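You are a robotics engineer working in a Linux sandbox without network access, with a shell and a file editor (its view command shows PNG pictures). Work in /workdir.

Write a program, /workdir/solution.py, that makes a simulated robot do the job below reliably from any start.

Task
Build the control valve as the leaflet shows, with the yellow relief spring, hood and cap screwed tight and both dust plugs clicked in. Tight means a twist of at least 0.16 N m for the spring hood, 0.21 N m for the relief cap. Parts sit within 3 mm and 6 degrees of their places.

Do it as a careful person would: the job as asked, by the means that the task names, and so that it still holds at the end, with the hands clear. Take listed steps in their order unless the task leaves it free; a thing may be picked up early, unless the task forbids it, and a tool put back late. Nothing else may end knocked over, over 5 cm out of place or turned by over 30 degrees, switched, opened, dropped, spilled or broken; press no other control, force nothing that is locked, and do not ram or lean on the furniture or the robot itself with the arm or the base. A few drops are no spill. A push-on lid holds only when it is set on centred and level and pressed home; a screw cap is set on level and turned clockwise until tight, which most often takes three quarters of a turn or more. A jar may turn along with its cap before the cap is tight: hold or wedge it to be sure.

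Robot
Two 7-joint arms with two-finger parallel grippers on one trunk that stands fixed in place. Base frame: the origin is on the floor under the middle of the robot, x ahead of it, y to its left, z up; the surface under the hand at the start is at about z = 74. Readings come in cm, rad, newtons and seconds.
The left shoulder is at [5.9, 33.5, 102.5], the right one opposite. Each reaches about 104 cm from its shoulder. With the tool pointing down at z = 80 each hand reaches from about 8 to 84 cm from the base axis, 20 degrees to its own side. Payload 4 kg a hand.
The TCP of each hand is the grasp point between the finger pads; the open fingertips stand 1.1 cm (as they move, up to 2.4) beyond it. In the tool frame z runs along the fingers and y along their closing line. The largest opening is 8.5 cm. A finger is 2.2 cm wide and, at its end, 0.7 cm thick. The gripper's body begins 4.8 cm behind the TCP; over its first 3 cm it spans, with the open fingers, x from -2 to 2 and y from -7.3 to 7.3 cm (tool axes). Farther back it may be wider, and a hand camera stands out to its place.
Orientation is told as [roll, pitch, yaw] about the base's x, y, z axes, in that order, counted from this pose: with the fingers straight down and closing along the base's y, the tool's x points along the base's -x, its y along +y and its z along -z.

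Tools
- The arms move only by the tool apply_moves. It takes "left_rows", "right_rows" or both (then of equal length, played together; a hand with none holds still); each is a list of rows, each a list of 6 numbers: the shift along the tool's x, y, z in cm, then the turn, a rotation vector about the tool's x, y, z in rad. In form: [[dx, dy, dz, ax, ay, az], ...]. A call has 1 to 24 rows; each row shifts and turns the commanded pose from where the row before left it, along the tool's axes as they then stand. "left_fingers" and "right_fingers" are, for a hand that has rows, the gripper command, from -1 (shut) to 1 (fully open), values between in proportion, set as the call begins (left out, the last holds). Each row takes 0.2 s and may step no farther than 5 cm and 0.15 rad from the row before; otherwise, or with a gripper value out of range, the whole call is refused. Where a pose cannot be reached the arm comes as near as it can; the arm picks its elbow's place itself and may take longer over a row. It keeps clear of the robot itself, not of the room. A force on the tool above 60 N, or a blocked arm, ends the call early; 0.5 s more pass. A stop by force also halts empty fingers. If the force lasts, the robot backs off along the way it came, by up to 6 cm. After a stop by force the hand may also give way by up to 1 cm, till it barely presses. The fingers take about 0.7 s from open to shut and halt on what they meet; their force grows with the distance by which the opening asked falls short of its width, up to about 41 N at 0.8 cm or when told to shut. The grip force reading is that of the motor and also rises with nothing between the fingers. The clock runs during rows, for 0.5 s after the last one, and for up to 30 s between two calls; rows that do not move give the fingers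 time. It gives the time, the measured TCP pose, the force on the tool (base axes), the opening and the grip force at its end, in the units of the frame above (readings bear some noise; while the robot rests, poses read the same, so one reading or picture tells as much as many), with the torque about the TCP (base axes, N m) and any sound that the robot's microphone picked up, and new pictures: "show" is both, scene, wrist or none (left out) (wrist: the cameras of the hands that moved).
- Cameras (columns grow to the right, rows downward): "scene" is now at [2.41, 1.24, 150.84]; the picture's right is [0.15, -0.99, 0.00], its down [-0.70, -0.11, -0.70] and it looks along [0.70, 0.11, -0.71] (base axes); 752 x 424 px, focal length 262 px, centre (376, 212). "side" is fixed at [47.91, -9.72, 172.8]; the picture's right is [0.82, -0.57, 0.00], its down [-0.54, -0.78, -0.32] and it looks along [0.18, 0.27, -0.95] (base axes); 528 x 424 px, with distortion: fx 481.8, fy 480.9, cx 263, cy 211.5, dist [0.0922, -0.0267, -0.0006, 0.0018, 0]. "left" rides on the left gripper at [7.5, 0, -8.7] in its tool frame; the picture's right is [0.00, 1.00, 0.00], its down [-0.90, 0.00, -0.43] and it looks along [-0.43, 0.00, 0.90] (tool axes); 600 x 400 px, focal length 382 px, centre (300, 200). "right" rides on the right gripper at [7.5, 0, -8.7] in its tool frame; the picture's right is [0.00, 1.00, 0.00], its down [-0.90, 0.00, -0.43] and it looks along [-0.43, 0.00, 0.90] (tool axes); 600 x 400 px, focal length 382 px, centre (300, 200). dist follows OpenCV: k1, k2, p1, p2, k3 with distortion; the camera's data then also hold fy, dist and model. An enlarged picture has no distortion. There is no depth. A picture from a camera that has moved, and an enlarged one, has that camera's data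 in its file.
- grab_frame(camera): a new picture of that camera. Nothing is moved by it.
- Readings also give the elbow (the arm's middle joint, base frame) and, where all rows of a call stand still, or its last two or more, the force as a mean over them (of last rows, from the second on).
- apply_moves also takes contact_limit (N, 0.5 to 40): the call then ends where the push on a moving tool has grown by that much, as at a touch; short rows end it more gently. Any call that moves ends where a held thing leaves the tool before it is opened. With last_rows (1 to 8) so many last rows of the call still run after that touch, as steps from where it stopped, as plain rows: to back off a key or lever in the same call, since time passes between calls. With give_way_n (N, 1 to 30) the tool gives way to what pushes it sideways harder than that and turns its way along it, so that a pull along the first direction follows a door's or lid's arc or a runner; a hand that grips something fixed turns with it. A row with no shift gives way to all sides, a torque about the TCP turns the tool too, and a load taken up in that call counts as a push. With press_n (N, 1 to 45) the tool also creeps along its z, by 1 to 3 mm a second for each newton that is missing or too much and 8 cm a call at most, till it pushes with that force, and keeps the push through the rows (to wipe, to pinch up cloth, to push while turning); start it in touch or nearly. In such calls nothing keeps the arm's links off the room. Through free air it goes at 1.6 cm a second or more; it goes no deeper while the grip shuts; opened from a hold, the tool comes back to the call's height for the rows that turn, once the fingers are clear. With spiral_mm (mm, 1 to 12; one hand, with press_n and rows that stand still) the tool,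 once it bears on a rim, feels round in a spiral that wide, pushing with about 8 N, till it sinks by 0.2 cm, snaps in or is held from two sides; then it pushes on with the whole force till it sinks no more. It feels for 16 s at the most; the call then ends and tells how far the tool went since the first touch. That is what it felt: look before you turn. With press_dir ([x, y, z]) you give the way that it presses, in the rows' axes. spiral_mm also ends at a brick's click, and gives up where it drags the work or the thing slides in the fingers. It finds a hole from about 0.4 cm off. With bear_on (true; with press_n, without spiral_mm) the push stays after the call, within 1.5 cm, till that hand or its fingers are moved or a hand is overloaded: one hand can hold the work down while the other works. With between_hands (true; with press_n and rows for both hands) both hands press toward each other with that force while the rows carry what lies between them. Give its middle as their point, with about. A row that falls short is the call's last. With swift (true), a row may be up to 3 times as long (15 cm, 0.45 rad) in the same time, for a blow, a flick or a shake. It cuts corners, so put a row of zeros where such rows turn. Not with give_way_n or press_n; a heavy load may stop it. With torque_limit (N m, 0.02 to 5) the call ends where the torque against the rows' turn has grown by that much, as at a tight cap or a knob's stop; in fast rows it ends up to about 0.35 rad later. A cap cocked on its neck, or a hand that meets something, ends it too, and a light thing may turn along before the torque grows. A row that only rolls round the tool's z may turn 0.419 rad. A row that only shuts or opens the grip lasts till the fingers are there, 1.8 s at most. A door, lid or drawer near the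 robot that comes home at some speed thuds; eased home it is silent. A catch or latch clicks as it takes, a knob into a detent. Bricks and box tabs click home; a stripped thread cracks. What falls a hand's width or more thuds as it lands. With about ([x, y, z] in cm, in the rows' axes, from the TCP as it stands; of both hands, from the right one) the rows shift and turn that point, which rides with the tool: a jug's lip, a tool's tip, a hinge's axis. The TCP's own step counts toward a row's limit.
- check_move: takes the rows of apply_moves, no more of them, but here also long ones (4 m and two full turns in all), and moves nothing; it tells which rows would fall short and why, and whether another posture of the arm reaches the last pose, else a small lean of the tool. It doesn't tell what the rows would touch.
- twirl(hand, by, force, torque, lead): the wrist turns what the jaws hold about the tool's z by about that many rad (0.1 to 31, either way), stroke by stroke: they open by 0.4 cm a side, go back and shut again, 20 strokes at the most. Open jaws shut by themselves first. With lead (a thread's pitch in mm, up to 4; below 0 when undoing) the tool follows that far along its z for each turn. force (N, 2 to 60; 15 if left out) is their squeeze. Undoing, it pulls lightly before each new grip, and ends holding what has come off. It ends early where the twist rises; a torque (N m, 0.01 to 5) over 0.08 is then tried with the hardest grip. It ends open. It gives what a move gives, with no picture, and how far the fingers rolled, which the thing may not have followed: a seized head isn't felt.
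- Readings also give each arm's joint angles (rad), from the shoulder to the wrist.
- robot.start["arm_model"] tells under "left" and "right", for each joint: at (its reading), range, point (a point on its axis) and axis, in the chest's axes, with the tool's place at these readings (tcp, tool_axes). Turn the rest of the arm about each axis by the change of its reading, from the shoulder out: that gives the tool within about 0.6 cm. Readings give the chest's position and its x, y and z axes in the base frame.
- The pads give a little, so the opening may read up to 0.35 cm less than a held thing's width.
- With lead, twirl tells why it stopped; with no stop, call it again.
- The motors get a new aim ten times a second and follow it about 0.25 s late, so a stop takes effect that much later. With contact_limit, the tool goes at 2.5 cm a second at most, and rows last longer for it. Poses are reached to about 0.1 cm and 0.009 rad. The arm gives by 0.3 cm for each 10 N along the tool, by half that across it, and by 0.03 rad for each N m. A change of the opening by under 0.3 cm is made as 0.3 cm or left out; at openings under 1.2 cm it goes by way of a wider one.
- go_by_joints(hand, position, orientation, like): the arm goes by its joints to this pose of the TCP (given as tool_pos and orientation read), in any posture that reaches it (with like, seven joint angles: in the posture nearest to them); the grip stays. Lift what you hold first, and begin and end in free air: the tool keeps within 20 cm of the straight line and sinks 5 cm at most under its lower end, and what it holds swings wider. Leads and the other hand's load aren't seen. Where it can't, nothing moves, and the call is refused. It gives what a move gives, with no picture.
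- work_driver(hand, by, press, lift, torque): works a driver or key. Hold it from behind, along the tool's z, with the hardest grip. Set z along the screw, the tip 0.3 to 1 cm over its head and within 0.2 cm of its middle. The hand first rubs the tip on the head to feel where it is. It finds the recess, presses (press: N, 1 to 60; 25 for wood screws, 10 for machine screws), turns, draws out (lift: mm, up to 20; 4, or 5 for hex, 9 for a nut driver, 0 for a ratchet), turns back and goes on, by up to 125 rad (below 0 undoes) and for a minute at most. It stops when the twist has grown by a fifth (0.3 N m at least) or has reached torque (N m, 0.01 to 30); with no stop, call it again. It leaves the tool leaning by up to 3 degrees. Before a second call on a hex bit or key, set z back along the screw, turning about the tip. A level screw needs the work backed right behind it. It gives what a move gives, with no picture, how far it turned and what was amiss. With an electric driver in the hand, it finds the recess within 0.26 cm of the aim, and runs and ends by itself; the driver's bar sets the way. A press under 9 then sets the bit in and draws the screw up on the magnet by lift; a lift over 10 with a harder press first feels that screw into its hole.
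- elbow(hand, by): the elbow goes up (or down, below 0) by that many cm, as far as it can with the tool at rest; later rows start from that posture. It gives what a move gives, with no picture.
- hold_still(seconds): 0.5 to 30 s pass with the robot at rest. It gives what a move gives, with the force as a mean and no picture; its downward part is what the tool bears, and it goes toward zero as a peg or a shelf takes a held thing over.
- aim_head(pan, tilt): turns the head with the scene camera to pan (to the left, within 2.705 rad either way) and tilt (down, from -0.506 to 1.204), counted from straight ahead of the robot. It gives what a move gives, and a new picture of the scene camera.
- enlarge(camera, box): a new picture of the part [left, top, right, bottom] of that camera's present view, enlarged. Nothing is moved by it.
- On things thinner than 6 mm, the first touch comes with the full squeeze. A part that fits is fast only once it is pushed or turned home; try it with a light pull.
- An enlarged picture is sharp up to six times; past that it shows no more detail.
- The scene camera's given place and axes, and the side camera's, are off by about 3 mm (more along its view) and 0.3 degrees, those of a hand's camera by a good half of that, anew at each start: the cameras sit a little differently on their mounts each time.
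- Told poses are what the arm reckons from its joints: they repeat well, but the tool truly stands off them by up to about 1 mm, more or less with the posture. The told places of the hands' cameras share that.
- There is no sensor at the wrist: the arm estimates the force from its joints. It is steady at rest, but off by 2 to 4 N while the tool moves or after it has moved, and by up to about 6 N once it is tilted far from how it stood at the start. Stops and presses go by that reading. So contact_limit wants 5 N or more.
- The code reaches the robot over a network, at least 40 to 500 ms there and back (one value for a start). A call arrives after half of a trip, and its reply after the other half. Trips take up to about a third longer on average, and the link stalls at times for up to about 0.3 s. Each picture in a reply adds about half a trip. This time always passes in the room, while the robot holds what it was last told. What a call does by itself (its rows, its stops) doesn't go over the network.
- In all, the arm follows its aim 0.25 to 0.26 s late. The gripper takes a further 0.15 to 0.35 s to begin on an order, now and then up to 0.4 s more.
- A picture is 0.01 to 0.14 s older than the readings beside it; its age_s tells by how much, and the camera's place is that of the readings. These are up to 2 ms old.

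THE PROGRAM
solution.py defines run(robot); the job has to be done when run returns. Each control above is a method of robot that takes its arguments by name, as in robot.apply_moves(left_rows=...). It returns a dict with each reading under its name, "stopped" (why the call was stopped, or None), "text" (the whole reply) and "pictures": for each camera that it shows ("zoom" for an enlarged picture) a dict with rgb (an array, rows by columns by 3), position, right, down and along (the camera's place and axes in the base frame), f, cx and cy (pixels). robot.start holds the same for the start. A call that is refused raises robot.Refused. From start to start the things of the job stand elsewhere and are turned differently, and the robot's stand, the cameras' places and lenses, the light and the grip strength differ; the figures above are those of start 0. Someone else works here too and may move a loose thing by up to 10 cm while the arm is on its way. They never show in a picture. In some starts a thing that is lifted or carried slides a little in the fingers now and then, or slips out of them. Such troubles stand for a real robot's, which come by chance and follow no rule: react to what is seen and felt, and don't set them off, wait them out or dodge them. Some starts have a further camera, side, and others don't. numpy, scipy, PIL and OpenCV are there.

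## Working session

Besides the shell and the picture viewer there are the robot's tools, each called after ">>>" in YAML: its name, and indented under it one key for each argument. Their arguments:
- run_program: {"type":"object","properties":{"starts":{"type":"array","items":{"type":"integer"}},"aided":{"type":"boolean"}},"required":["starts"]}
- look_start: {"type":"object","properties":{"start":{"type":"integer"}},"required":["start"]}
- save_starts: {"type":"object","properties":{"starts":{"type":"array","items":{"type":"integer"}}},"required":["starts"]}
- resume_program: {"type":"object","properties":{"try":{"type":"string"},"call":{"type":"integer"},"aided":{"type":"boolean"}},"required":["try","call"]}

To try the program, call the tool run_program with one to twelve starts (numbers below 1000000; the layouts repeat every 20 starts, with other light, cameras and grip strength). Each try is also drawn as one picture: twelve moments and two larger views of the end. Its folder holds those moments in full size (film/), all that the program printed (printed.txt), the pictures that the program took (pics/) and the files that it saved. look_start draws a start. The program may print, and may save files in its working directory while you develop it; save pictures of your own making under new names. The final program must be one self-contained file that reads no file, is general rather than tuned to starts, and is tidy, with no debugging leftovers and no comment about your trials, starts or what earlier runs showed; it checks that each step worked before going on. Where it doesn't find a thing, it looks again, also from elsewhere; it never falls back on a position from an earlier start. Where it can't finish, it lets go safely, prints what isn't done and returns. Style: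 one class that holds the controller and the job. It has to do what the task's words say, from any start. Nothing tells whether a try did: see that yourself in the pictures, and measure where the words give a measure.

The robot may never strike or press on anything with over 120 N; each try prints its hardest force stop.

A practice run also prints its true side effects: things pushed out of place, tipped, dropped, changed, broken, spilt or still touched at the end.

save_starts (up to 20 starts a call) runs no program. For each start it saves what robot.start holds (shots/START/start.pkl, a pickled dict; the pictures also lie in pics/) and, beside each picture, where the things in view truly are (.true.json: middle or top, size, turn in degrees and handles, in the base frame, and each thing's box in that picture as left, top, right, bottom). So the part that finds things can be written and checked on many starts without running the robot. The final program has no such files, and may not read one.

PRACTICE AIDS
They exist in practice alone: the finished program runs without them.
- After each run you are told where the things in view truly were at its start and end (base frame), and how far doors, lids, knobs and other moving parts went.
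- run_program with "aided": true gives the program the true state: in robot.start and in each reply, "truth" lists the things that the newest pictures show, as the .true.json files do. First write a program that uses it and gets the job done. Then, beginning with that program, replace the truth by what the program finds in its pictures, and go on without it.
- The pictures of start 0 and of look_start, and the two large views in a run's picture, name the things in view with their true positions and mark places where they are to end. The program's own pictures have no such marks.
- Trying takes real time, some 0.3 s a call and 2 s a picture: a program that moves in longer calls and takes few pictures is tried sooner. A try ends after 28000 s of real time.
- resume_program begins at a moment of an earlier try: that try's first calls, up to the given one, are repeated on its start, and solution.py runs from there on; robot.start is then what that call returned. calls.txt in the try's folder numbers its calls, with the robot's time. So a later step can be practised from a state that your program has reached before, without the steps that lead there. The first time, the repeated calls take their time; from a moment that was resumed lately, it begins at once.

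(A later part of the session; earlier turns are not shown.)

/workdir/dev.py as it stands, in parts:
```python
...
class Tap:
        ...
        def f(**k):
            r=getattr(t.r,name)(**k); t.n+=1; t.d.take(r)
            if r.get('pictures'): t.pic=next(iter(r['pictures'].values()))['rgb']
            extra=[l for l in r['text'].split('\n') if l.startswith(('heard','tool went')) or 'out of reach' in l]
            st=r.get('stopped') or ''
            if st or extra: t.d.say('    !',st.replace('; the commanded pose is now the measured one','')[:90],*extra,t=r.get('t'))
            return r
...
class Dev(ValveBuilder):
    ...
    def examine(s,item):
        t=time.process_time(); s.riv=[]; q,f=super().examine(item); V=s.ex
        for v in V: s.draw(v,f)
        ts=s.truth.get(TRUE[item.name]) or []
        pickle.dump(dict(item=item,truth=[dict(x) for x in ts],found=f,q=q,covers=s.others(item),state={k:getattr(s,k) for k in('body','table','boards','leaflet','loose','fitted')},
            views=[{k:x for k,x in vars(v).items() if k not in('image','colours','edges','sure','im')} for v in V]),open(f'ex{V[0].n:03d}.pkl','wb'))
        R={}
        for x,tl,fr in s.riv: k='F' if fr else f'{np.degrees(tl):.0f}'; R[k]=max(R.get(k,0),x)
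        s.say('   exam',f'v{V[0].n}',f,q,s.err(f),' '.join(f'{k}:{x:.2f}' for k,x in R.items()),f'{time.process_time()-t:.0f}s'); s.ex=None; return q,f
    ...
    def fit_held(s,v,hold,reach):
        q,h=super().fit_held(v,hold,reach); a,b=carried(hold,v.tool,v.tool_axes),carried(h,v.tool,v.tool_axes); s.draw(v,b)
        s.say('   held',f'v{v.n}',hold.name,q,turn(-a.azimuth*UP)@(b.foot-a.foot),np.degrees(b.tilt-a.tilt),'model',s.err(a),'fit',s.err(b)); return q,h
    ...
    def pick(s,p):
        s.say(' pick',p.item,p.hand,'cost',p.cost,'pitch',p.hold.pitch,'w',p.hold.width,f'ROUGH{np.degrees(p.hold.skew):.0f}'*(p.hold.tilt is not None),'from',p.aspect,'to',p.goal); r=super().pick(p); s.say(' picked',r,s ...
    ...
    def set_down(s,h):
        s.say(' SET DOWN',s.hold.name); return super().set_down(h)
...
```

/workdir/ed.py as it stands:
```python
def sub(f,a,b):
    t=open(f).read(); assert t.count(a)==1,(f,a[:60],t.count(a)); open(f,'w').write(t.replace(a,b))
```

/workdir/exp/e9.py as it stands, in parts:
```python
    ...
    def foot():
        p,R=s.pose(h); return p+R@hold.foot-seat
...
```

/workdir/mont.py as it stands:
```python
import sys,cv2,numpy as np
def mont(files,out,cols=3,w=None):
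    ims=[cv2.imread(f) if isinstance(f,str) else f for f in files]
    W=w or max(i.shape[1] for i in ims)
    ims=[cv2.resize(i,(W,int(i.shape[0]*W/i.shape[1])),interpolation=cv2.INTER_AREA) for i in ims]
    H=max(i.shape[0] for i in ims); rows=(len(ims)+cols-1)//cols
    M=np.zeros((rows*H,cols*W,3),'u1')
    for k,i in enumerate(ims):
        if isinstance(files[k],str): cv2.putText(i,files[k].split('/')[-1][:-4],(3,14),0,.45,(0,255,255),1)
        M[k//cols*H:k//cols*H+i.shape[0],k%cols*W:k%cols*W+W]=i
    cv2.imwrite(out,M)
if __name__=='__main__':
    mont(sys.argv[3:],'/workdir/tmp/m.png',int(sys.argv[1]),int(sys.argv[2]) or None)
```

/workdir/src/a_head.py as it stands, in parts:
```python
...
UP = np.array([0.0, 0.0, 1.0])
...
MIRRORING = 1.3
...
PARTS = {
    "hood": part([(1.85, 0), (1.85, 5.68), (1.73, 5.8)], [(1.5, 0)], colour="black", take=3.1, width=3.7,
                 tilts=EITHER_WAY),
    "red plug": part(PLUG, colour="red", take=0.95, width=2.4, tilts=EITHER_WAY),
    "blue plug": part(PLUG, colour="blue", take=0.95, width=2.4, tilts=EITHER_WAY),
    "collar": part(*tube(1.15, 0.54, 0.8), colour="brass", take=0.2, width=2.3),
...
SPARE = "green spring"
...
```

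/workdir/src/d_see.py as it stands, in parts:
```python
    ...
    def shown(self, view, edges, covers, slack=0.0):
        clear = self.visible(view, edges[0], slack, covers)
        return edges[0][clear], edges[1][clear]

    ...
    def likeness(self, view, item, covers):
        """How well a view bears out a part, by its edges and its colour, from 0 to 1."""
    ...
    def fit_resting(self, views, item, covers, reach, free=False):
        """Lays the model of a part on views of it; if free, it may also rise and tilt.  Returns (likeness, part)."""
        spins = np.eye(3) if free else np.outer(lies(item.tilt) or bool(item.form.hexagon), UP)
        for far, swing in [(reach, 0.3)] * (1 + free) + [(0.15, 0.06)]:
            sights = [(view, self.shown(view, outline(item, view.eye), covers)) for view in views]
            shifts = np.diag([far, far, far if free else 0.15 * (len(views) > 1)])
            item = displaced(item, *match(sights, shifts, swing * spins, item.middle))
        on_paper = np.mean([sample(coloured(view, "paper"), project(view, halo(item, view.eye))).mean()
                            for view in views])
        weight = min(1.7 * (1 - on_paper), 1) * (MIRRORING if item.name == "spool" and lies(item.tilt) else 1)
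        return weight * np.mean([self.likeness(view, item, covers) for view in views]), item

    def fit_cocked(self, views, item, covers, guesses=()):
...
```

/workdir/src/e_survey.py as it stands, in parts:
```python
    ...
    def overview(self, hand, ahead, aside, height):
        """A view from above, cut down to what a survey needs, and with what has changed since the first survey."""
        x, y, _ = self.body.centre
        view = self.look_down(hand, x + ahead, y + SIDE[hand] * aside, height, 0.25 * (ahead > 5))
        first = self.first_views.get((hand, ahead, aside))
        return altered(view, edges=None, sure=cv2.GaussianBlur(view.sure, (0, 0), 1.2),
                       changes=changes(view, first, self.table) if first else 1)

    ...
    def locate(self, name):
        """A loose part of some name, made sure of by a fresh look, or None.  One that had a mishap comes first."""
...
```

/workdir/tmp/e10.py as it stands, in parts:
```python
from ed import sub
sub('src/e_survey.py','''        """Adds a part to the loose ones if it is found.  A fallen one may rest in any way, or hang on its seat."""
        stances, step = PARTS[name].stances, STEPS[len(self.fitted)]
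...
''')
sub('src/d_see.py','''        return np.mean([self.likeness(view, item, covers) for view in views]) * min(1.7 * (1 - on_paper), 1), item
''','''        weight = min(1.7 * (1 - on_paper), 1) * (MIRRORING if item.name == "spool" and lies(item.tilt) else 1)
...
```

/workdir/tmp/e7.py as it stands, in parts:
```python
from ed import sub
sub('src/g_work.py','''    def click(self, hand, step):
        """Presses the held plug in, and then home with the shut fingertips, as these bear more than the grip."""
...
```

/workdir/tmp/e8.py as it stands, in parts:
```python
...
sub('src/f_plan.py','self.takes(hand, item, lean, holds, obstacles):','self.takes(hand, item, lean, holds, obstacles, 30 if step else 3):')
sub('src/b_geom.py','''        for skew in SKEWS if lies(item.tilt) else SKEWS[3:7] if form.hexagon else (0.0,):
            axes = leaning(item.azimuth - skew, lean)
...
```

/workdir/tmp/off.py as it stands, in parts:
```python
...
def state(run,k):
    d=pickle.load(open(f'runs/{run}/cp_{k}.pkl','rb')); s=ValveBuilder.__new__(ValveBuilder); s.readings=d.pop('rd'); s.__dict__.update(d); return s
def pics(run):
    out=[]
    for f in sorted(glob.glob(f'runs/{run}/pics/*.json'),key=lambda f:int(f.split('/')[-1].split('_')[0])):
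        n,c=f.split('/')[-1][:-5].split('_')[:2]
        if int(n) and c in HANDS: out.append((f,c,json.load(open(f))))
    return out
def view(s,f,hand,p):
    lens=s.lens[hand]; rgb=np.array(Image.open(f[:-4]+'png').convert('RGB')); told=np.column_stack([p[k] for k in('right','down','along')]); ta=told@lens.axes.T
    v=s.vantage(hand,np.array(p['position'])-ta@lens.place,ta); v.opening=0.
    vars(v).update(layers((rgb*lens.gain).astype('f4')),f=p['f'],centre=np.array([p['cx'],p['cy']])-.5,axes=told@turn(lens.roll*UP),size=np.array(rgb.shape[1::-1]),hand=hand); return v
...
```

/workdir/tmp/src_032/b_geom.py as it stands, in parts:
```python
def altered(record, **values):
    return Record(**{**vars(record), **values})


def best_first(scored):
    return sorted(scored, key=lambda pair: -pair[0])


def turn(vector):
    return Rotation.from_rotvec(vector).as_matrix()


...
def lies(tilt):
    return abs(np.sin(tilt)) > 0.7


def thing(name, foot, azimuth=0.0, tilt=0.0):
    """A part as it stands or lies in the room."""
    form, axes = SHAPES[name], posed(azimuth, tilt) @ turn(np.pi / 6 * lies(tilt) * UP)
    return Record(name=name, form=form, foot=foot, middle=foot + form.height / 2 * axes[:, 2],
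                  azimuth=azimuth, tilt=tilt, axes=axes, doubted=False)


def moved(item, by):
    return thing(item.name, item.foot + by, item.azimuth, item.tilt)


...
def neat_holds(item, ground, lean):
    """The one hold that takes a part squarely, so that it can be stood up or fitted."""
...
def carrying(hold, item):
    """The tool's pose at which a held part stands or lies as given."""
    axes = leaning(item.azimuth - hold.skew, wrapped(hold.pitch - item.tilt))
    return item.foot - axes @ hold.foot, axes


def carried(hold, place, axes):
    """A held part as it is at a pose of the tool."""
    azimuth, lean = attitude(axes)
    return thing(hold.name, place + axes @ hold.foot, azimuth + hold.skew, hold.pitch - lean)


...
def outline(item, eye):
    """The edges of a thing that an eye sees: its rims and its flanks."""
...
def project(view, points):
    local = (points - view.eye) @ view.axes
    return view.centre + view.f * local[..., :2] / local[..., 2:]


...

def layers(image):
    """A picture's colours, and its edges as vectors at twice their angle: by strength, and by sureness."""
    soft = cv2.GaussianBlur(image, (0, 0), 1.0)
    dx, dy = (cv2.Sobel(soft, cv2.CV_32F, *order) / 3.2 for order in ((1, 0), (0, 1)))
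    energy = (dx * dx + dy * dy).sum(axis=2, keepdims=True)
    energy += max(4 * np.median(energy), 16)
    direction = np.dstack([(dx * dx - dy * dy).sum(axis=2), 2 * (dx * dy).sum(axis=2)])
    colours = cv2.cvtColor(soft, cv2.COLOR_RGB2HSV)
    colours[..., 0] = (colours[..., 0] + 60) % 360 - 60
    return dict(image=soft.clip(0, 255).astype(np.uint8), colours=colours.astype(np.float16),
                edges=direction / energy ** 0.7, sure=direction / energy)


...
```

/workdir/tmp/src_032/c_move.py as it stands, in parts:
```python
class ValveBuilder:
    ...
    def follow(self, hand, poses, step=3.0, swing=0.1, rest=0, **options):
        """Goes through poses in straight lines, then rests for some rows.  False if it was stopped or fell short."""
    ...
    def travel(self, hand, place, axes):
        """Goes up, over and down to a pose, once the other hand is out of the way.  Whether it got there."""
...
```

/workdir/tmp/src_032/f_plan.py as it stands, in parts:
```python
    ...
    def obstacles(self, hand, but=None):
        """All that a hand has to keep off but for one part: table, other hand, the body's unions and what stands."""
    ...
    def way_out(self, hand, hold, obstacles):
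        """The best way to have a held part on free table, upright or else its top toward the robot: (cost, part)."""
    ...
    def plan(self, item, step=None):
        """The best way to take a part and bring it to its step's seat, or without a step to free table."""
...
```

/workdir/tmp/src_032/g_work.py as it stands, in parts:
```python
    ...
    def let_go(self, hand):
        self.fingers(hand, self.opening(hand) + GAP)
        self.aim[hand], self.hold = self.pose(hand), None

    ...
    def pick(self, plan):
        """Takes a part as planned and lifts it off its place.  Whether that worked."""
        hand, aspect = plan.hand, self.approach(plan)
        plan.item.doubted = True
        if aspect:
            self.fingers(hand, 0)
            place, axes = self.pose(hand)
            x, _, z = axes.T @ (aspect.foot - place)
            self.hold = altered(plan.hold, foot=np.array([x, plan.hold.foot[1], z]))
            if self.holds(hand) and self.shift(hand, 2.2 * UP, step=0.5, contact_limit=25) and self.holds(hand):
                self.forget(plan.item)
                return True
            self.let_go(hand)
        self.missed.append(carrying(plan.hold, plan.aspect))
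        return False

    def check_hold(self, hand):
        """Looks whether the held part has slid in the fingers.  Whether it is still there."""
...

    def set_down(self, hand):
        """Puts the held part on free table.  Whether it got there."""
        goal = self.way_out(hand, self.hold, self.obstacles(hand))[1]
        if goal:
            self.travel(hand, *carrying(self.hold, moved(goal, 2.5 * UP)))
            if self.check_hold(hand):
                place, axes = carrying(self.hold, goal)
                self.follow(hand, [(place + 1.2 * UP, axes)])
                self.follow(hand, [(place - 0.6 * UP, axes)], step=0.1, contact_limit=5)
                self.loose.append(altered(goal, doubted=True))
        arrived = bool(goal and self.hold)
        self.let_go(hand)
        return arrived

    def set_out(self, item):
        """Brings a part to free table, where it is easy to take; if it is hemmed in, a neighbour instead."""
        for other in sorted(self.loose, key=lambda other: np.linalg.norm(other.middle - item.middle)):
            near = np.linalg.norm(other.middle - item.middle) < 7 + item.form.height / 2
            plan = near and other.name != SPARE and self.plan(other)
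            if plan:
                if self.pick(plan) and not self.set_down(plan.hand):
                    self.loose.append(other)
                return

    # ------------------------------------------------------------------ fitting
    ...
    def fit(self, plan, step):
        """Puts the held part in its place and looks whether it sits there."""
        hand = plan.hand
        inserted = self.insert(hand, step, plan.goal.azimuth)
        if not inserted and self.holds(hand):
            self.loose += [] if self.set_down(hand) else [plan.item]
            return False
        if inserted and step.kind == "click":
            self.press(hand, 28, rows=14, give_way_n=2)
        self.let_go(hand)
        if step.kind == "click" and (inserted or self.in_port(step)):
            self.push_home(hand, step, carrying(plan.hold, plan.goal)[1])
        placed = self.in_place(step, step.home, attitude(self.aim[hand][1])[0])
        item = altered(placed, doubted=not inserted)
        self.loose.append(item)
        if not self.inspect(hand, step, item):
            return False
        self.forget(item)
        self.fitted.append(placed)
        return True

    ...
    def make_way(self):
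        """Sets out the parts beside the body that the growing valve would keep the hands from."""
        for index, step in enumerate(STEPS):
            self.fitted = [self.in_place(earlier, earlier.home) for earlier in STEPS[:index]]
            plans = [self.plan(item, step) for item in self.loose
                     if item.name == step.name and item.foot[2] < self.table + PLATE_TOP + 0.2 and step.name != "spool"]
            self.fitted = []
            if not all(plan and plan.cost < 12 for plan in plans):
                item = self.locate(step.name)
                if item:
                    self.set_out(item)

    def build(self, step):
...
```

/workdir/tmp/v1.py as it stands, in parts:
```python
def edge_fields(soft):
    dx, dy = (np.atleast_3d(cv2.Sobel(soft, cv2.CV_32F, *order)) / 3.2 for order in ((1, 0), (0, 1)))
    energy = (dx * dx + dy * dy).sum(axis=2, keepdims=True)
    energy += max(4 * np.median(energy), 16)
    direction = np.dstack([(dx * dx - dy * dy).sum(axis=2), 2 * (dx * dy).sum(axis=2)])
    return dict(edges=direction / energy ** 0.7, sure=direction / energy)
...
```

```bash
cd /workdir && PYTHONPATH=. python3 - <<'E'
from ed import sub
sub('src/b_geom.py','''def layers(image):
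    """A picture's colours, and its edges as vectors at twice their angle: by strength, and by sureness."""
    soft = cv2.GaussianBlur(image, (0, 0), 1.0)
    dx, dy = (cv2.Sobel(soft, cv2.CV_32F, *order) / 3.2 for order in ((1, 0), (0, 1)))
    energy = (dx * dx + dy * dy).sum(axis=2, keepdims=True)
    energy += max(4 * np.median(energy), 16)
    direction = np.dstack([(dx * dx - dy * dy).sum(axis=2), 2 * (dx * dy).sum(axis=2)])
    colours = cv2.cvtColor(soft, cv2.COLOR_RGB2HSV)
    colours[..., 0] = (colours[..., 0] + 60) % 360 - 60
    return dict(image=soft.clip(0, 255).astype(np.uint8), colours=colours.astype(np.float16),
                edges=direction / energy ** 0.7, sure=direction / energy)
''','''def edge_fields(image):
    """An image's edges as vectors at twice their angle: by strength, and by sureness."""
    dx, dy = (np.atleast_3d(cv2.Sobel(image, cv2.CV_32F, *order)) / 3.2 for order in ((1, 0), (0, 1)))
    energy = (dx * dx + dy * dy).sum(axis=2, keepdims=True)
    energy += max(4 * np.median(energy), 16)
    direction = np.dstack([(dx * dx - dy * dy).sum(axis=2), 2 * (dx * dy).sum(axis=2)])
    return dict(edges=direction / energy ** 0.7, sure=direction / energy)


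def layers(image):
    """A picture's colours and edges.  The matt edges are those of its warmth, which glints and shadows don't have."""
    soft = cv2.GaussianBlur(image, (0, 0), 1.0)
    colours = cv2.cvtColor(soft, cv2.COLOR_RGB2HSV)
    colours[..., 0] = (colours[..., 0] + 60) % 360 - 60
    softer = cv2.GaussianBlur(soft.clip(0, 255), (0, 0), 1.5) + 10
    warmth = 600 * (softer[..., 0] - softer[..., 2]) / softer.mean(axis=2)
    return dict(image=soft.clip(0, 255).astype(np.uint8), colours=colours.astype(np.float16),
                matt=edge_fields(warmth), **edge_fields(soft))
''')
sub('src/d_see.py','''        for far, swing in [(reach, 0.3)] * (1 + free) + [(0.15, 0.06)]:
            sights = [(view, self.shown(view, outline(item, view.eye), covers)) for view in views]
            shifts''','''        glints = item.form.colour == "grey" and lies(item.tilt)
        matt = [altered(view, **view.matt) for view in views if glints]
        for far, swing in [(reach, 0.3)] * (1 + free) + [(0.15, 0.06)]:
            edges = [self.shown(view, outline(item, view.eye), covers) for view in views]
            sights = zip(views + matt, edges + edges)
            shifts''')
sub('src/d_see.py','''        weight = min(1.7 * (1 - on_paper), 1) * (MIRRORING if item.name == "spool" and lies(item.tilt) else 1)
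        return weight * np.mean([self.likeness(view, item, covers) for view in views]), item
''','''        weight = min(1.7 * (1 - on_paper), 1) * (MIRRORING if glints and item.name == "spool" else 1)
        return weight * np.mean([self.likeness(view, item, covers) for view in views + matt]), item
''')
sub('src/e_survey.py','altered(view, edges=None, sure=cv2','altered(view, edges=None, matt=None, sure=cv2')
sub('dev.py',"('image','colours','edges','sure','im')","('image','colours','edges','sure','im','matt')")
sub('src/g_work.py','''        """Brings a part to free table, where it is easy to take; if it is hemmed in, a neighbour instead."""
''','''        """Brings a part to free table, or a neighbour if it is hemmed in.  Whether the part now stands there."""
''')
sub('src/g_work.py','''            if plan:
                if self.pick(plan) and not self.set_down(plan.hand):
                    self.loose.append(other)
                return
''','''            if plan and not self.pick(plan):
                break
            if plan and self.set_down(plan.hand):
                return other is item and not lies(self.loose[-1].tilt)
            if plan:
                self.loose.append(other)
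                break
        return False
''')
E
sed -n '/def set_out/,/fitting/p' src/g_work.py
```

```text
    def set_out(self, item):
        """Brings a part to free table, or a neighbour if it is hemmed in.  Whether the part now stands there."""
        for other in sorted(self.loose, key=lambda other: np.linalg.norm(other.middle - item.middle)):
            near = np.linalg.norm(other.middle - item.middle) < 7 + item.form.height / 2
            plan = near and other.name != SPARE and self.plan(other)
            if plan and not self.pick(plan):
                break
            if plan and self.set_down(plan.hand):
                return other is item and not lies(self.loose[-1].tilt)
            if plan:
                self.loose.append(other)
                break
        return False

    # ------------------------------------------------------------------ fitting
```

```bash
cd /workdir && PYTHONPATH=. python3 - <<'E'
from ed import sub
import re
t=open('src/g_work.py').read()
a=t.index('    def set_down'); b=t.index('    # ------------------------------------------------------------------ fitting')
t=t[:a]+'''    def set_down(self, hand):
        """Puts the held part on free table.  Whether it got there; if not, it is first sought where it came from."""
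        origin, goal = self.hold.origin, self.way_out(hand, self.hold, self.obstacles(hand))[1]
        if goal:
            self.travel(hand, *carrying(self.hold, moved(goal, 2.5 * UP)))
            if self.check_hold(hand):
                place, axes = carrying(self.hold, goal)
                self.follow(hand, [(place + 1.2 * UP, axes)])
                self.follow(hand, [(place - 0.6 * UP, axes)], step=0.1, contact_limit=5)
        arrived = bool(goal and self.hold)
        self.loose.append(altered(goal, doubted=True) if arrived else origin)
        self.let_go(hand)
        return arrived

    def set_out(self, item):
        """Brings a part to free table, or a neighbour if it is hemmed in.  Whether the part now stands there."""
        for other in sorted(self.loose, key=lambda other: np.linalg.norm(other.middle - item.middle)):
            near = np.linalg.norm(other.middle - item.middle) < 7 + item.form.height / 2
            plan = near and other.name != SPARE and self.plan(other)
            if plan:
                return self.pick(plan) and self.set_down(plan.hand) and other is item and not lies(plan.goal.tilt)
        return False

'''+t[b:]
open('src/g_work.py','w').write(t)
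sub('src/g_work.py','self.hold = altered(plan.hold, foot=np.array([x, plan.hold.foot[1], z]))','self.hold = altered(plan.hold, foot=np.array([x, plan.hold.foot[1], z]), origin=plan.item)')
sub('src/g_work.py','''            self.loose += [] if self.set_down(hand) else [plan.item]
''','''            self.set_down(hand)
''')
sub('src/g_work.py','''            if not all(plan and plan.cost < 12 for plan in plans):
                item = self.locate(step.name)
                if item:
                    self.set_out(item)
''','''            for _ in range(0 if all(plan and plan.cost < 12 for plan in plans) else 4):
                item = self.locate(step.name)
                if item is None or self.set_out(item):
                    break
''')
E
grep -h "held" runs/0[23]*/log.txt | awk '{print}' | python3 -c "
import sys,re
for l in sys.stdin:
    m=re.search(r'held (v\d+) (.*?) ([\d.]+) \[(.*?)\] (\S+) model E\[(.*?)\] t(\d+) fit E\[(.*?)\]',l)
    if m:
        e=[float(x) for x in m[6].split(',')]; f=[float(x) for x in m[8].split(',')]
        if max(map(abs,e))>.45 and max(map(abs,e))<4: print(l.strip()[:150])
" | head -50; grep -n "v069\|v070\|v068" runs/032_start49/log.txt
```

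```text
[254]    held v57 spool 0.56 [-1.9,-0.0,0.03] 9.92 model E[-1.1,-0.01,-1.55] t12 fit E[-0.15,-0.01,-1.49] t12
[228]    held v54 spool 0.84 [0.07,0.0,-0.47] 0.69 model E[0.06,-0.05,-1.25] t0 fit E[-0.07,-0.05,-0.78] t0
[815]    held v103 cap 0.25 [-0.19,0.0,-0.33] 4.38 model E[-0.81,0.01,0.07] t20 fit E[-0.75,0.01,0.41] t20
[815]    held v103 cap 0.50 [-2.2,-0.0,0.05] 15.85 model E[-0.81,0.01,0.07] t20 fit E[0.88,0.01,0.09] t20
[302]    held v69 spool 0.51 [-1.76,-0.0,-0.04] 7.94 model E[-1.24,0.02,-1.72] t12 fit E[-0.23,0.02,-1.62] t12
[302]    held v69 spool 0.00 [-0.48,0.01,-3.34] 9.90 model E[-1.24,0.02,-1.72] t12 fit E[-1.7,0.01,1.71] t12
[324]    held v70 spool 0.29 [-0.77,0.0,0.05] 7.57 model E[-2.72,-0.09,-0.46] t39 fit E[-2.68,-0.1,-0.42] t39
[324]    held v70 spool 0.43 [-0.98,-0.03,-1.4] 7.11 model E[-2.72,-0.09,-0.46] t39 fit E[-2.42,-0.07,1.02] t39
[581]    held v120 spool 0.74 [-0.94,-0.0,-0.09] 4.88 model E[-0.55,0.09,-0.14] t5 fit E[-0.07,0.09,-0.03] t5
```

```bash
cd /workdir && grep -l "held v57 spool 0.56\|held v54 spool 0.84\|held v103 cap 0.25\|held v120 spool 0.74" runs/0[23]*/log.txt; for r in $(grep -l "held v57 spool 0.56\|held v54 spool 0.84\|held v103 cap 0.25\|held v69 spool 0.51" runs/0[23]*/log.txt); do echo $r; ls $(dirname $r)/pics | wc -l; grep -B8 -A8 "held v57 spool 0.56\|held v54 spool 0.84\|held v103 cap 0.25\|held v69 spool 0.51" $r | cut -c1-170 | grep "pick\|held\|lower\|sighted"; done
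```

```text
runs/025_start13/log.txt
runs/028_start13/log.txt
runs/032_start47/log.txt
runs/032_start49/log.txt
runs/025_start13/log.txt
352
[233]  pick <spool [79.25,28.77,74.41] a0 t0> left cost 0.01 pitch 0.33 from <spool [79.25,28.77,74.41] a0 t0> to <spool [70.89,8.27,75.51] a-22 t0>
[248]  picked True 0.96 [0.06,0.92,-0.02,1.0,0.05,0.89,-0.1]
[254]    held v57 spool 0.56 [-1.9,-0.0,0.03] 9.92 model E[-1.1,-0.01,-1.55] t12 fit E[-0.15,-0.01,-1.49] t12
[275]  lowered spool True [-1.54,-0.14,-6.78] [-0.5,-1.6,1.0]
[286]  sighted v60 spool None q 0.31 E[-8.9,-4.83,-6.21] t90
runs/028_start13/log.txt
234
[207]  pick <spool [79.26,28.81,74.39] a0 t0> left cost 0.01 pitch 0.33 w 1.00  from <spool [79.26,28.81,74.39] a0 t0> to <spool [70.88,8.29,75.53] a-22 t0>
[222]  picked True 0.96 [0.08,0.92,0.04,1.0,-0.01,0.89,-0.06]
[228]    held v54 spool 0.84 [0.07,0.0,-0.47] 0.69 model E[0.06,-0.05,-1.25] t0 fit E[-0.07,-0.05,-0.78] t0
[238]  lowered spool True [0.13,-0.04,-4.78] [7.7,-3.6,-0.5]
[242]  sighted v55 spool 0.01 q 0.70 E[0.05,0.04,0.07] t0
[246]  pick <collar [70.31,29.24,76.33] a0 t0> left cost 11.06 pitch 0.33 w 2.30  from <collar [70.31,29.24,76.33] a7 t0> to <collar [70.94,8.19,82.33] a-22 t0>
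runs/032_start47/log.txt
244
[744]  pick <cap [73.72,-19.18,76.4] a1 t0> right cost 1.56 pitch 0.50 w 2.90  from <cap [73.72,-19.18,76.4] a61 t0> to <cap [71.09,1.79,82.34] a53 t0>
[757]  picked True 2.88 [-0.28,1.04,-0.62,1.21,0.14,0.73,0.96]
[763]    held v102 cap 0.87 [-0.09,-0.0,-0.06] 0.22 model E[-0.14,0.03,-0.01] t0 fit E[-0.06,0.03,0.05] t0
[784]  lowered cap True [0.07,-0.14,1.14] [2.5,-1.1,8.3]
[815]    held v103 cap 0.25 [-0.19,0.0,-0.33] 4.38 model E[-0.81,0.01,0.07] t20 fit E[-0.75,0.01,0.41] t20
[815]    held v103 cap 0.50 [-2.2,-0.0,0.05] 15.85 model E[-0.81,0.01,0.07] t20 fit E[0.88,0.01,0.09] t20
[835]     ! stopped in row 2 (right hand): it sank and bears again, or is held from two sides
[835]  lowered cap True [0.1,0.3,0.69] [0.1,-1.0,1.7]
runs/032_start49/log.txt
544
[283]  pick <spool [72.37,28.91,74.34] a0 t0> left cost 0.01 pitch 0.33 w 1.00  from <spool [72.37,28.91,74.34] a-7 t0> to <spool [70.9,8.08,75.53] a-22 t0>
[296]  picked True 0.99 [-0.03,0.77,-0.14,1.34,0.11,0.71,0.01]
[302]    held v69 spool 0.51 [-1.76,-0.0,-0.04] 7.94 model E[-1.24,0.02,-1.72] t12 fit E[-0.23,0.02,-1.62] t12
[302]    held v69 spool 0.00 [-0.48,0.01,-3.34] 9.90 model E[-1.24,0.02,-1.72] t12 fit E[-1.7,0.01,1.71] t12
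[320]  lowered spool False [-1.24,-0.24,-6.62] [0.0,0.1,1.1]
[324]    held v70 spool 0.29 [-0.77,0.0,0.05] 7.57 model E[-2.72,-0.09,-0.46] t39 fit E[-2.68,-0.1,-0.42] t39
[324]    held v70 spool 0.43 [-0.98,-0.03,-1.4] 7.11 model E[-2.72,-0.09,-0.46] t39 fit E[-2.42,-0.07,1.02] t39
[332]     ! stopped in row 12 (left hand): the held thing left the tool
```

```bash
cd /workdir && cat > tmp/held.py <<'E'
exec(open('tmp/off.py').read())
def cases(runs):
    for log in runs:
        run=log.split('/')[1]; P=None; pitch=None; seen=set()
        for l in open(log):
            m=re.search(r' pick <(.*?) \[(.*?)\].*? t(\d+)> (\w+) cost \S+ pitch (\S+)',l)
            if m: pitch=float(m[5]); z=float(m[2].split(',')[2]); up=int(m[3])<5
            m=re.search(r'held v(\d+) (.*?) ([\d.]+) \[.*?model E\[(.*?)\] t(\d+)',l)
            if m and pitch and up:
                yield run,int(m[1]),m[2],pitch,z,np.array(eval(m[4])),int(m[5]); pitch=None
def load(run,n,name,pitch,z):
    s=state(run,0); P=pics(run); f,h,p=P[n-1]; v=view(s,f,h,p); v.opening=PARTS[name].width
    ground=s.table+(2.4 if name=='spool' and z>s.table+.2 or z>s.table+2 else 0)
    hold=neat_holds(thing(name,np.array([0,0,z])),ground,pitch)[0]
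    return s,v,hold
if __name__=='__main__':
    ims=[]
    for c in cases([f'runs/{r}/log.txt' for r in('025_start13','028_start13','032_start49','032_start47')]):
        if c[2]!='spool': continue
        s,v,hold=load(*c[:5]); a=carried(hold,v.tool,v.tool_axes); print(c)
        R=[]
        for slide in (0,.6,1.2,1.8):
            for sw in (0,-.2,.2):
                if slide==0 and sw: continue
                piv=np.array([0,0,1.5]); ax=v.tool_axes.T@a.axes[:,2]
                h=altered(hold,foot=piv+turn([0,sw,0])@(hold.foot-slide*ax-piv),pitch=hold.pitch-sw)
                q,h=s.fit_held(v,h,.6); b=carried(h,v.tool,v.tool_axes); R.append((q,b))
                print('  ',slide,sw,round(q,2),np.round(c[5]-turn(-a.azimuth*UP)@(b.middle-a.middle),2),round(np.degrees(b.tilt)))
        b=best_first(R)[0][1]; im=v.image[...,::-1].copy()
        for u,w in project(v,s.shown(v,outline(b,v.eye),[])[0]): cv2.circle(im,(int(u),int(w)),0,(0,255,0),-1)
        ims.append(im)
    cv2.imwrite('tmp/m.png',np.vstack([np.hstack(ims[:2]),np.hstack(ims[2:4])]))
E
python3 tmp/held.py
```

```text
('025_start13', 57, 'spool', 0.33, 74.41, array([-1.1 , -0.01, -1.55]), 12)
   0 0 0.23 [-1.16 -0.01 -1.91] -6
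   0.6 0 0.28 [-0.85 -0.01 -1.23] 4
   0.6 -0.2 0.36 [-1.24 -0.01 -0.8 ] 3
   0.6 0.2 0.26 [-1.18 -0.01 -1.16] -9
   1.2 0 0.29 [-0.8  -0.01 -0.62] 4
   1.2 -0.2 0.28 [-1.17 -0.01 -0.05] 4
   1.2 0.2 0.26 [-1.14 -0.01 -0.79] -10
   1.8 0 0.29 [-1.17 -0.01  0.09] -1
   1.8 -0.2 0.34 [-1.14 -0.02  0.53] 4
   1.8 0.2 0.23 [-1.18 -0.01 -0.04] -8Traceback (most recent call last):
  File "/workdir/tmp/held.py", line 20, in <module>
    s,v,hold=load(*c[:5]); a=carried(hold,v.tool,v.tool_axes); print(c)
             ~~~~^^^^^^^^
  File "/workdir/tmp/held.py", line 12, in load
    s=state(run,0); P=pics(run); f,h,p=P[n-1]; v=view(s,f,h,p); v.opening=PARTS[name].width
                                       ~^^^^^
IndexError: list index out of range
```

View /workdir/tmp/m.png

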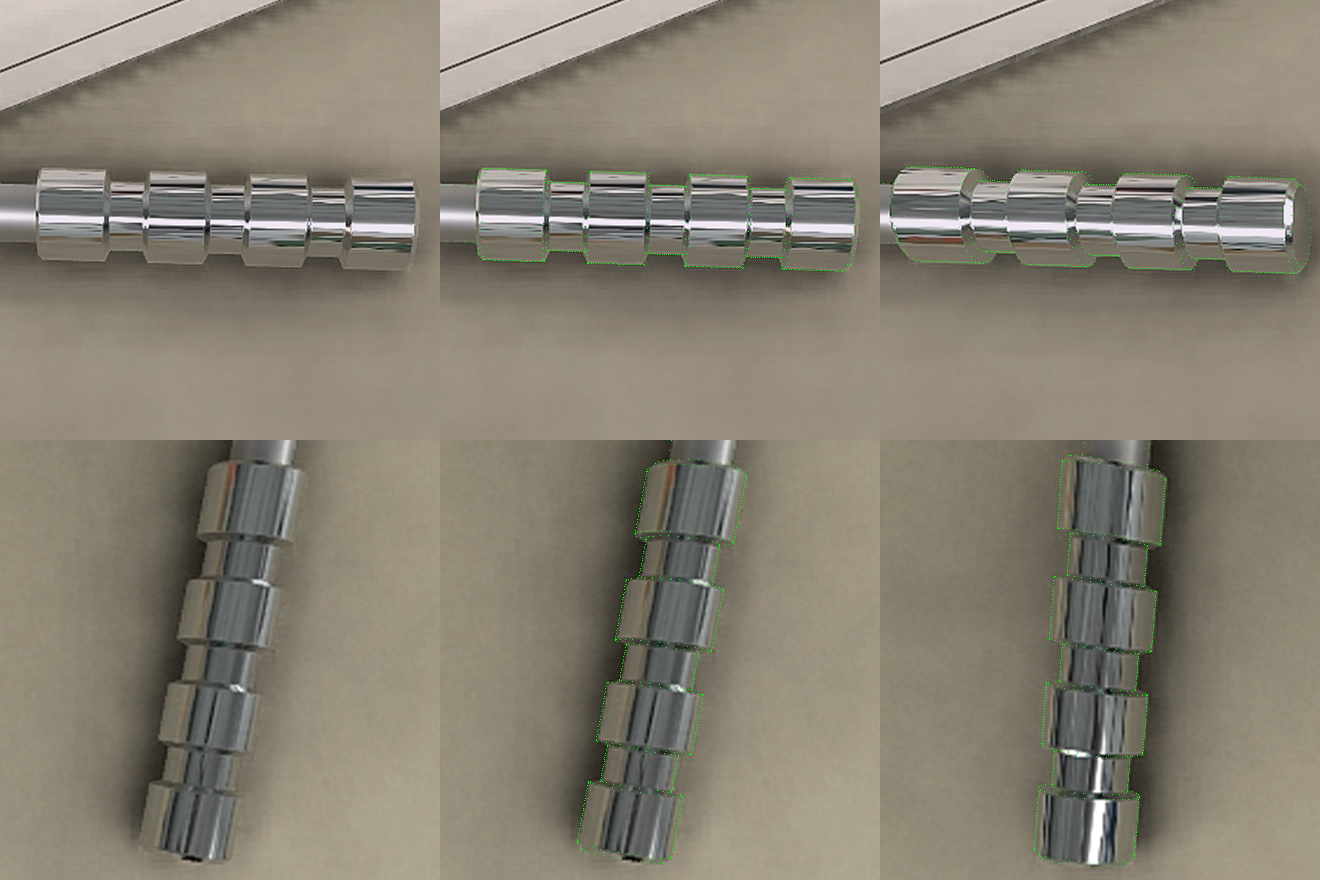

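```bash
cd /workdir && ls runs/032_start49/pics | sed -n 120,150p | tr '\n' ' '; python3 mont.py 3 520 runs/025_start13/v057.jpg runs/028_start13/v054.jpg runs/032_start49/v069.jpg runs/032_start49/v070.jpg runs/032_start47/v103.jpg runs/032_start49/v120.jpg
```

```text
1110_zoom.png 113_zoom.json 113_zoom.png 117_zoom.json 117_zoom.png 120_zoom.json 120_zoom.png 124_zoom.json 124_zoom.png 127_zoom.json 127_zoom.png 131_zoom.json 131_zoom.png 134_zoom.json 134_zoom.png 137_zoom.json 137_zoom.png 141_zoom.json 141_zoom.png 144_zoom.json 144_zoom.png 147_zoom.json 147_zoom.png 151_zoom.json 151_zoom.png 154_zoom.json 154_zoom.png 157_zoom.json 157_zoom.png 161_zoom.json 161_zoom.png 
```

View /workdir/tmp/m.png

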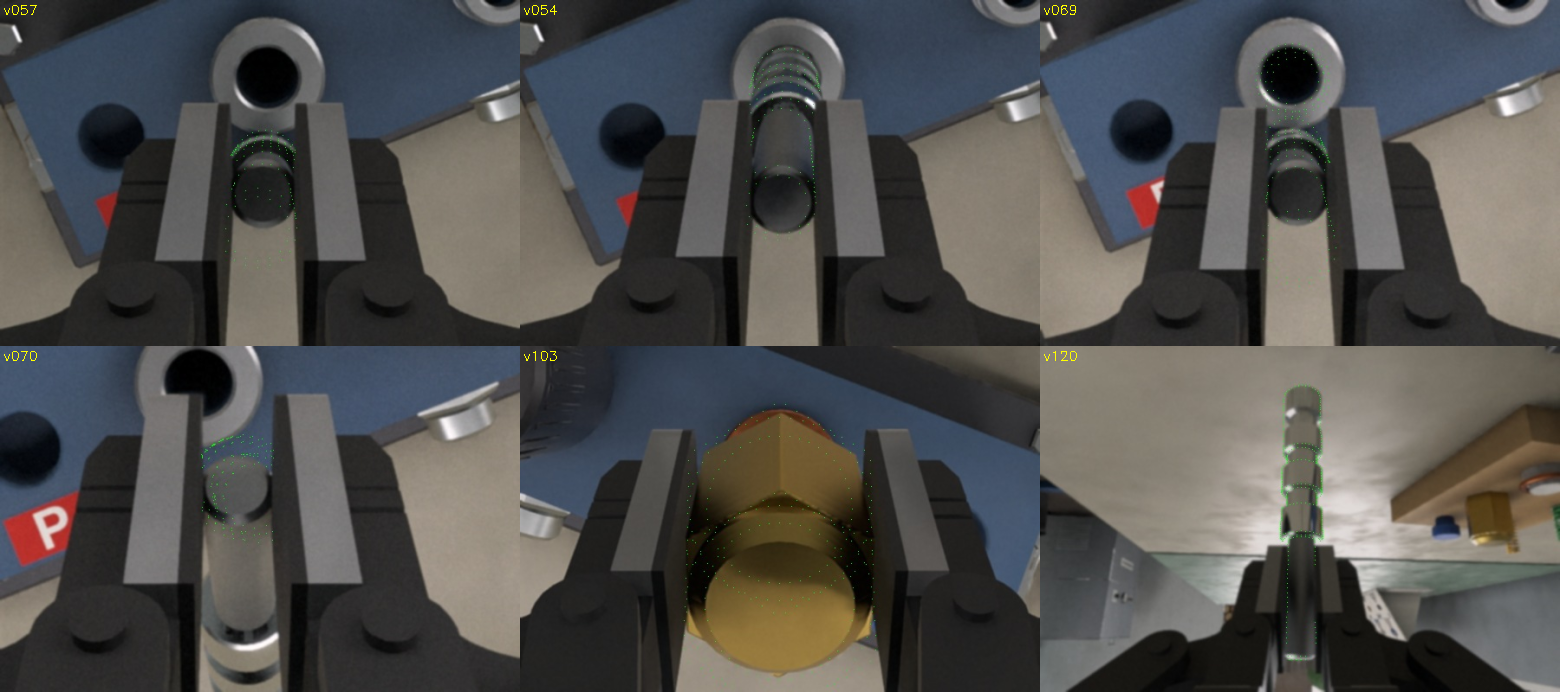

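```bash
cd /workdir && python3 - <<'E'
t=open('tmp/held.py').read()
t=t.replace("pitch=float(m[5]);","pitch=float(m[5]); hand=m[4];").replace("int(m[5]); pitch=None","int(m[5]),hand; pitch=None")
t=t.replace("def load(run,n,name,pitch,z):\n    s=state(run,0); P=pics(run); f,h,p=P[n-1]; v=view(s,f,h,p)","def load(run,n,name,pitch,z,e,tl,h):\n    s=state(run,0); f=[f for f in sorted(glob.glob(f'runs/{run}/pics/*.json'),key=lambda f:int(f.split('/')[-1].split('_')[0])) if 'scene' not in f and '/000_' not in f and '.true' not in f][n-1]; p=json.load(open(f)); v=view(s,f,h,p)")
t=t.replace("load(*c[:5])","load(*c)")
open('tmp/held.py','w').write(t)
E
python3 tmp/held.py; cat tmp/cov.py | head -40
```

```text
('025_start13', 57, 'spool', 0.33, 74.41, array([-1.1 , -0.01, -1.55]), 12, 'left')
   0 0 0.59 [-0.01 -0.01 -1.12] 10
   0.6 0 0.6 [ 0.06 -0.01 -0.84] 9
   0.6 -0.2 0.84 [-0.2  -0.01 -1.05] 12
   0.6 0.2 0.31 [-2.57 -0.01 -1.16] -12
   1.2 0 0.63 [ 0.2  -0.02 -0.3 ] 9
   1.2 -0.2 0.95 [-0.01 -0.02 -0.18] 12
   1.2 0.2 0.33 [-2.5  -0.02 -0.42] -15
   1.8 0 0.61 [ 0.28 -0.02  0.14] 9
   1.8 -0.2 0.96 [ 0.04 -0.02  0.03] 12
   1.8 0.2 0.31 [-2.47 -0.02  0.08] -10
('028_start13', 54, 'spool', 0.33, 74.39, array([ 0.06, -0.05, -1.25]), 0, 'left')
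   0 0 0.84 [-0.07 -0.05 -0.81] 0
   0.6 0 0.86 [ 0.04 -0.06 -0.13] 0
   0.6 -0.2 0.6 [ 0.29 -0.05 -0.53] 10
   0.6 0.2 0.67 [-0.   -0.05 -0.47] -3
   1.2 0 0.88 [ 0.07 -0.06  0.06] 0
   1.2 -0.2 0.63 [ 0.41 -0.06  0.12] 10
   1.2 0.2 0.89 [ 0.09 -0.06  0.21] -1
   1.8 0 0.86 [ 0.1  -0.06  0.2 ] 0
   1.8 -0.2 0.62 [ 0.49 -0.06  0.58] 10
   1.8 0.2 0.75 [ 0.03 -0.06  0.57] -3
('032_start49', 69, 'spool', 0.33, 74.34, array([-1.24,  0.02, -1.72]), 12, 'left')
   0 0 0.54 [-0.05  0.02 -1.7 ] 8
   0.6 0 0.42 [-1.63  0.02 -0.68] 3
   0.6 -0.2 0.74 [-0.19  0.02 -1.05] 14
   0.6 0.2 0.42 [-1.08  0.02 -0.84] -5
   1.2 0 0.44 [-1.6   0.02 -0.09] 3
   1.2 -0.2 0.76 [-0.08  0.02 -0.63] 14
   1.2 0.2 0.38 [-2.69  0.02 -0.74] -13
   1.8 0 0.43 [-1.58  0.02  0.34] 4
   1.8 -0.2 0.77 [ 0.06  0.02 -0.1 ] 14
   1.8 0.2 0.32 [-2.61  0.02  0.14] -11
('032_start49', 127, 'spool', 0.33, 74.0, array([ 0.04, -0.01, -0.02]), 0, 'left')
   0 0 0.83 [ 0.01 -0.01  0.1 ] 0
   0.6 0 0.82 [ 0.04 -0.01  0.24] 0
   0.6 -0.2 0.67 [ 0.39 -0.01  0.68] 12
   0.6 0.2 0.74 [ 0.08 -0.01  0.83] -3
   1.2 0 0.73 [ 0.2  -0.01  1.18] 0
   1.2 -0.2 0.65 [ 0.53 -0.01  1.33] 12
   1.2 0.2 0.74 [ 0.06 -0.01  1.05] -4
   1.8 0 0.71 [-0.01 -0.01  1.71] 0
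   1.8 -0.2 0.68 [ 0.63 -0.01  1.8 ] 12
   1.8 0.2 0.7 [ 0.15 -0.01  1.52] -5
('032_start47', 57, 'spool', 0.33, 74.49, array([-0.19,  0.06,  0.04]), 0, 'left')
   0 0 0.91 [-0.12  0.06 -0.02] 0
   0.6 0 0.9 [-0.09  0.06  0.1 ] 0
   0.6 -0.2 0.61 [0.38 0.06 0.57] 12
   0.6 0.2 0.78 [-0.12  0.06  0.81] -3
   1.2 0 0.78 [-0.19  0.06  1.36] 0
   1.2 -0.2 0.62 [0.51 0.06 1.14] 12
   1.2 0.2 0.82 [-0.05  0.06  1.05] -5
   1.8 0 0.75 [-0.13  0.06  1.77] 0
   1.8 -0.2 0.63 [0.65 0.06 1.79] 13
   1.8 0.2 0.72 [0.03 0.06 1.66] -4
exec(open('tmp/off.py').read())
run,k,name,tilt=sys.argv[1],int(sys.argv[2]),sys.argv[3],float(sys.argv[4])
s=state(run,k); s.missed=[]; s.loose=[i for i in s.loose if i.name!=name]; rng=np.random.default_rng(1)
c=s.body.centre; print('body',c.round(1),'leaflet',np.round(s.leaflet[:1],1)); t=time.time(); n=ok=0
for dx in (4.0,6.2,8,11,15,20):
    row=''
    for dy in (-16,-8,-3,3,8,16):
        spot=s.on_ground((c+[dx,dy,0])[None])[0]; it=resting(name,spot,rng.uniform(0,6.28),tilt)
        if beside(frame(it),np.array(s.leaflet[:1]+s.bearers()[:1]+s.boards)).min()<0: row+='   .   '; continue
        p=s.plan(it); n+=1; ok+=bool(p); row+=f' {p.hand[0]}{p.cost:4.0f} ' if p else '  ---  '
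    print(f'{dx:5}',row,flush=True)
print(ok,n,f'{time.time()-t:.0f}s')
```

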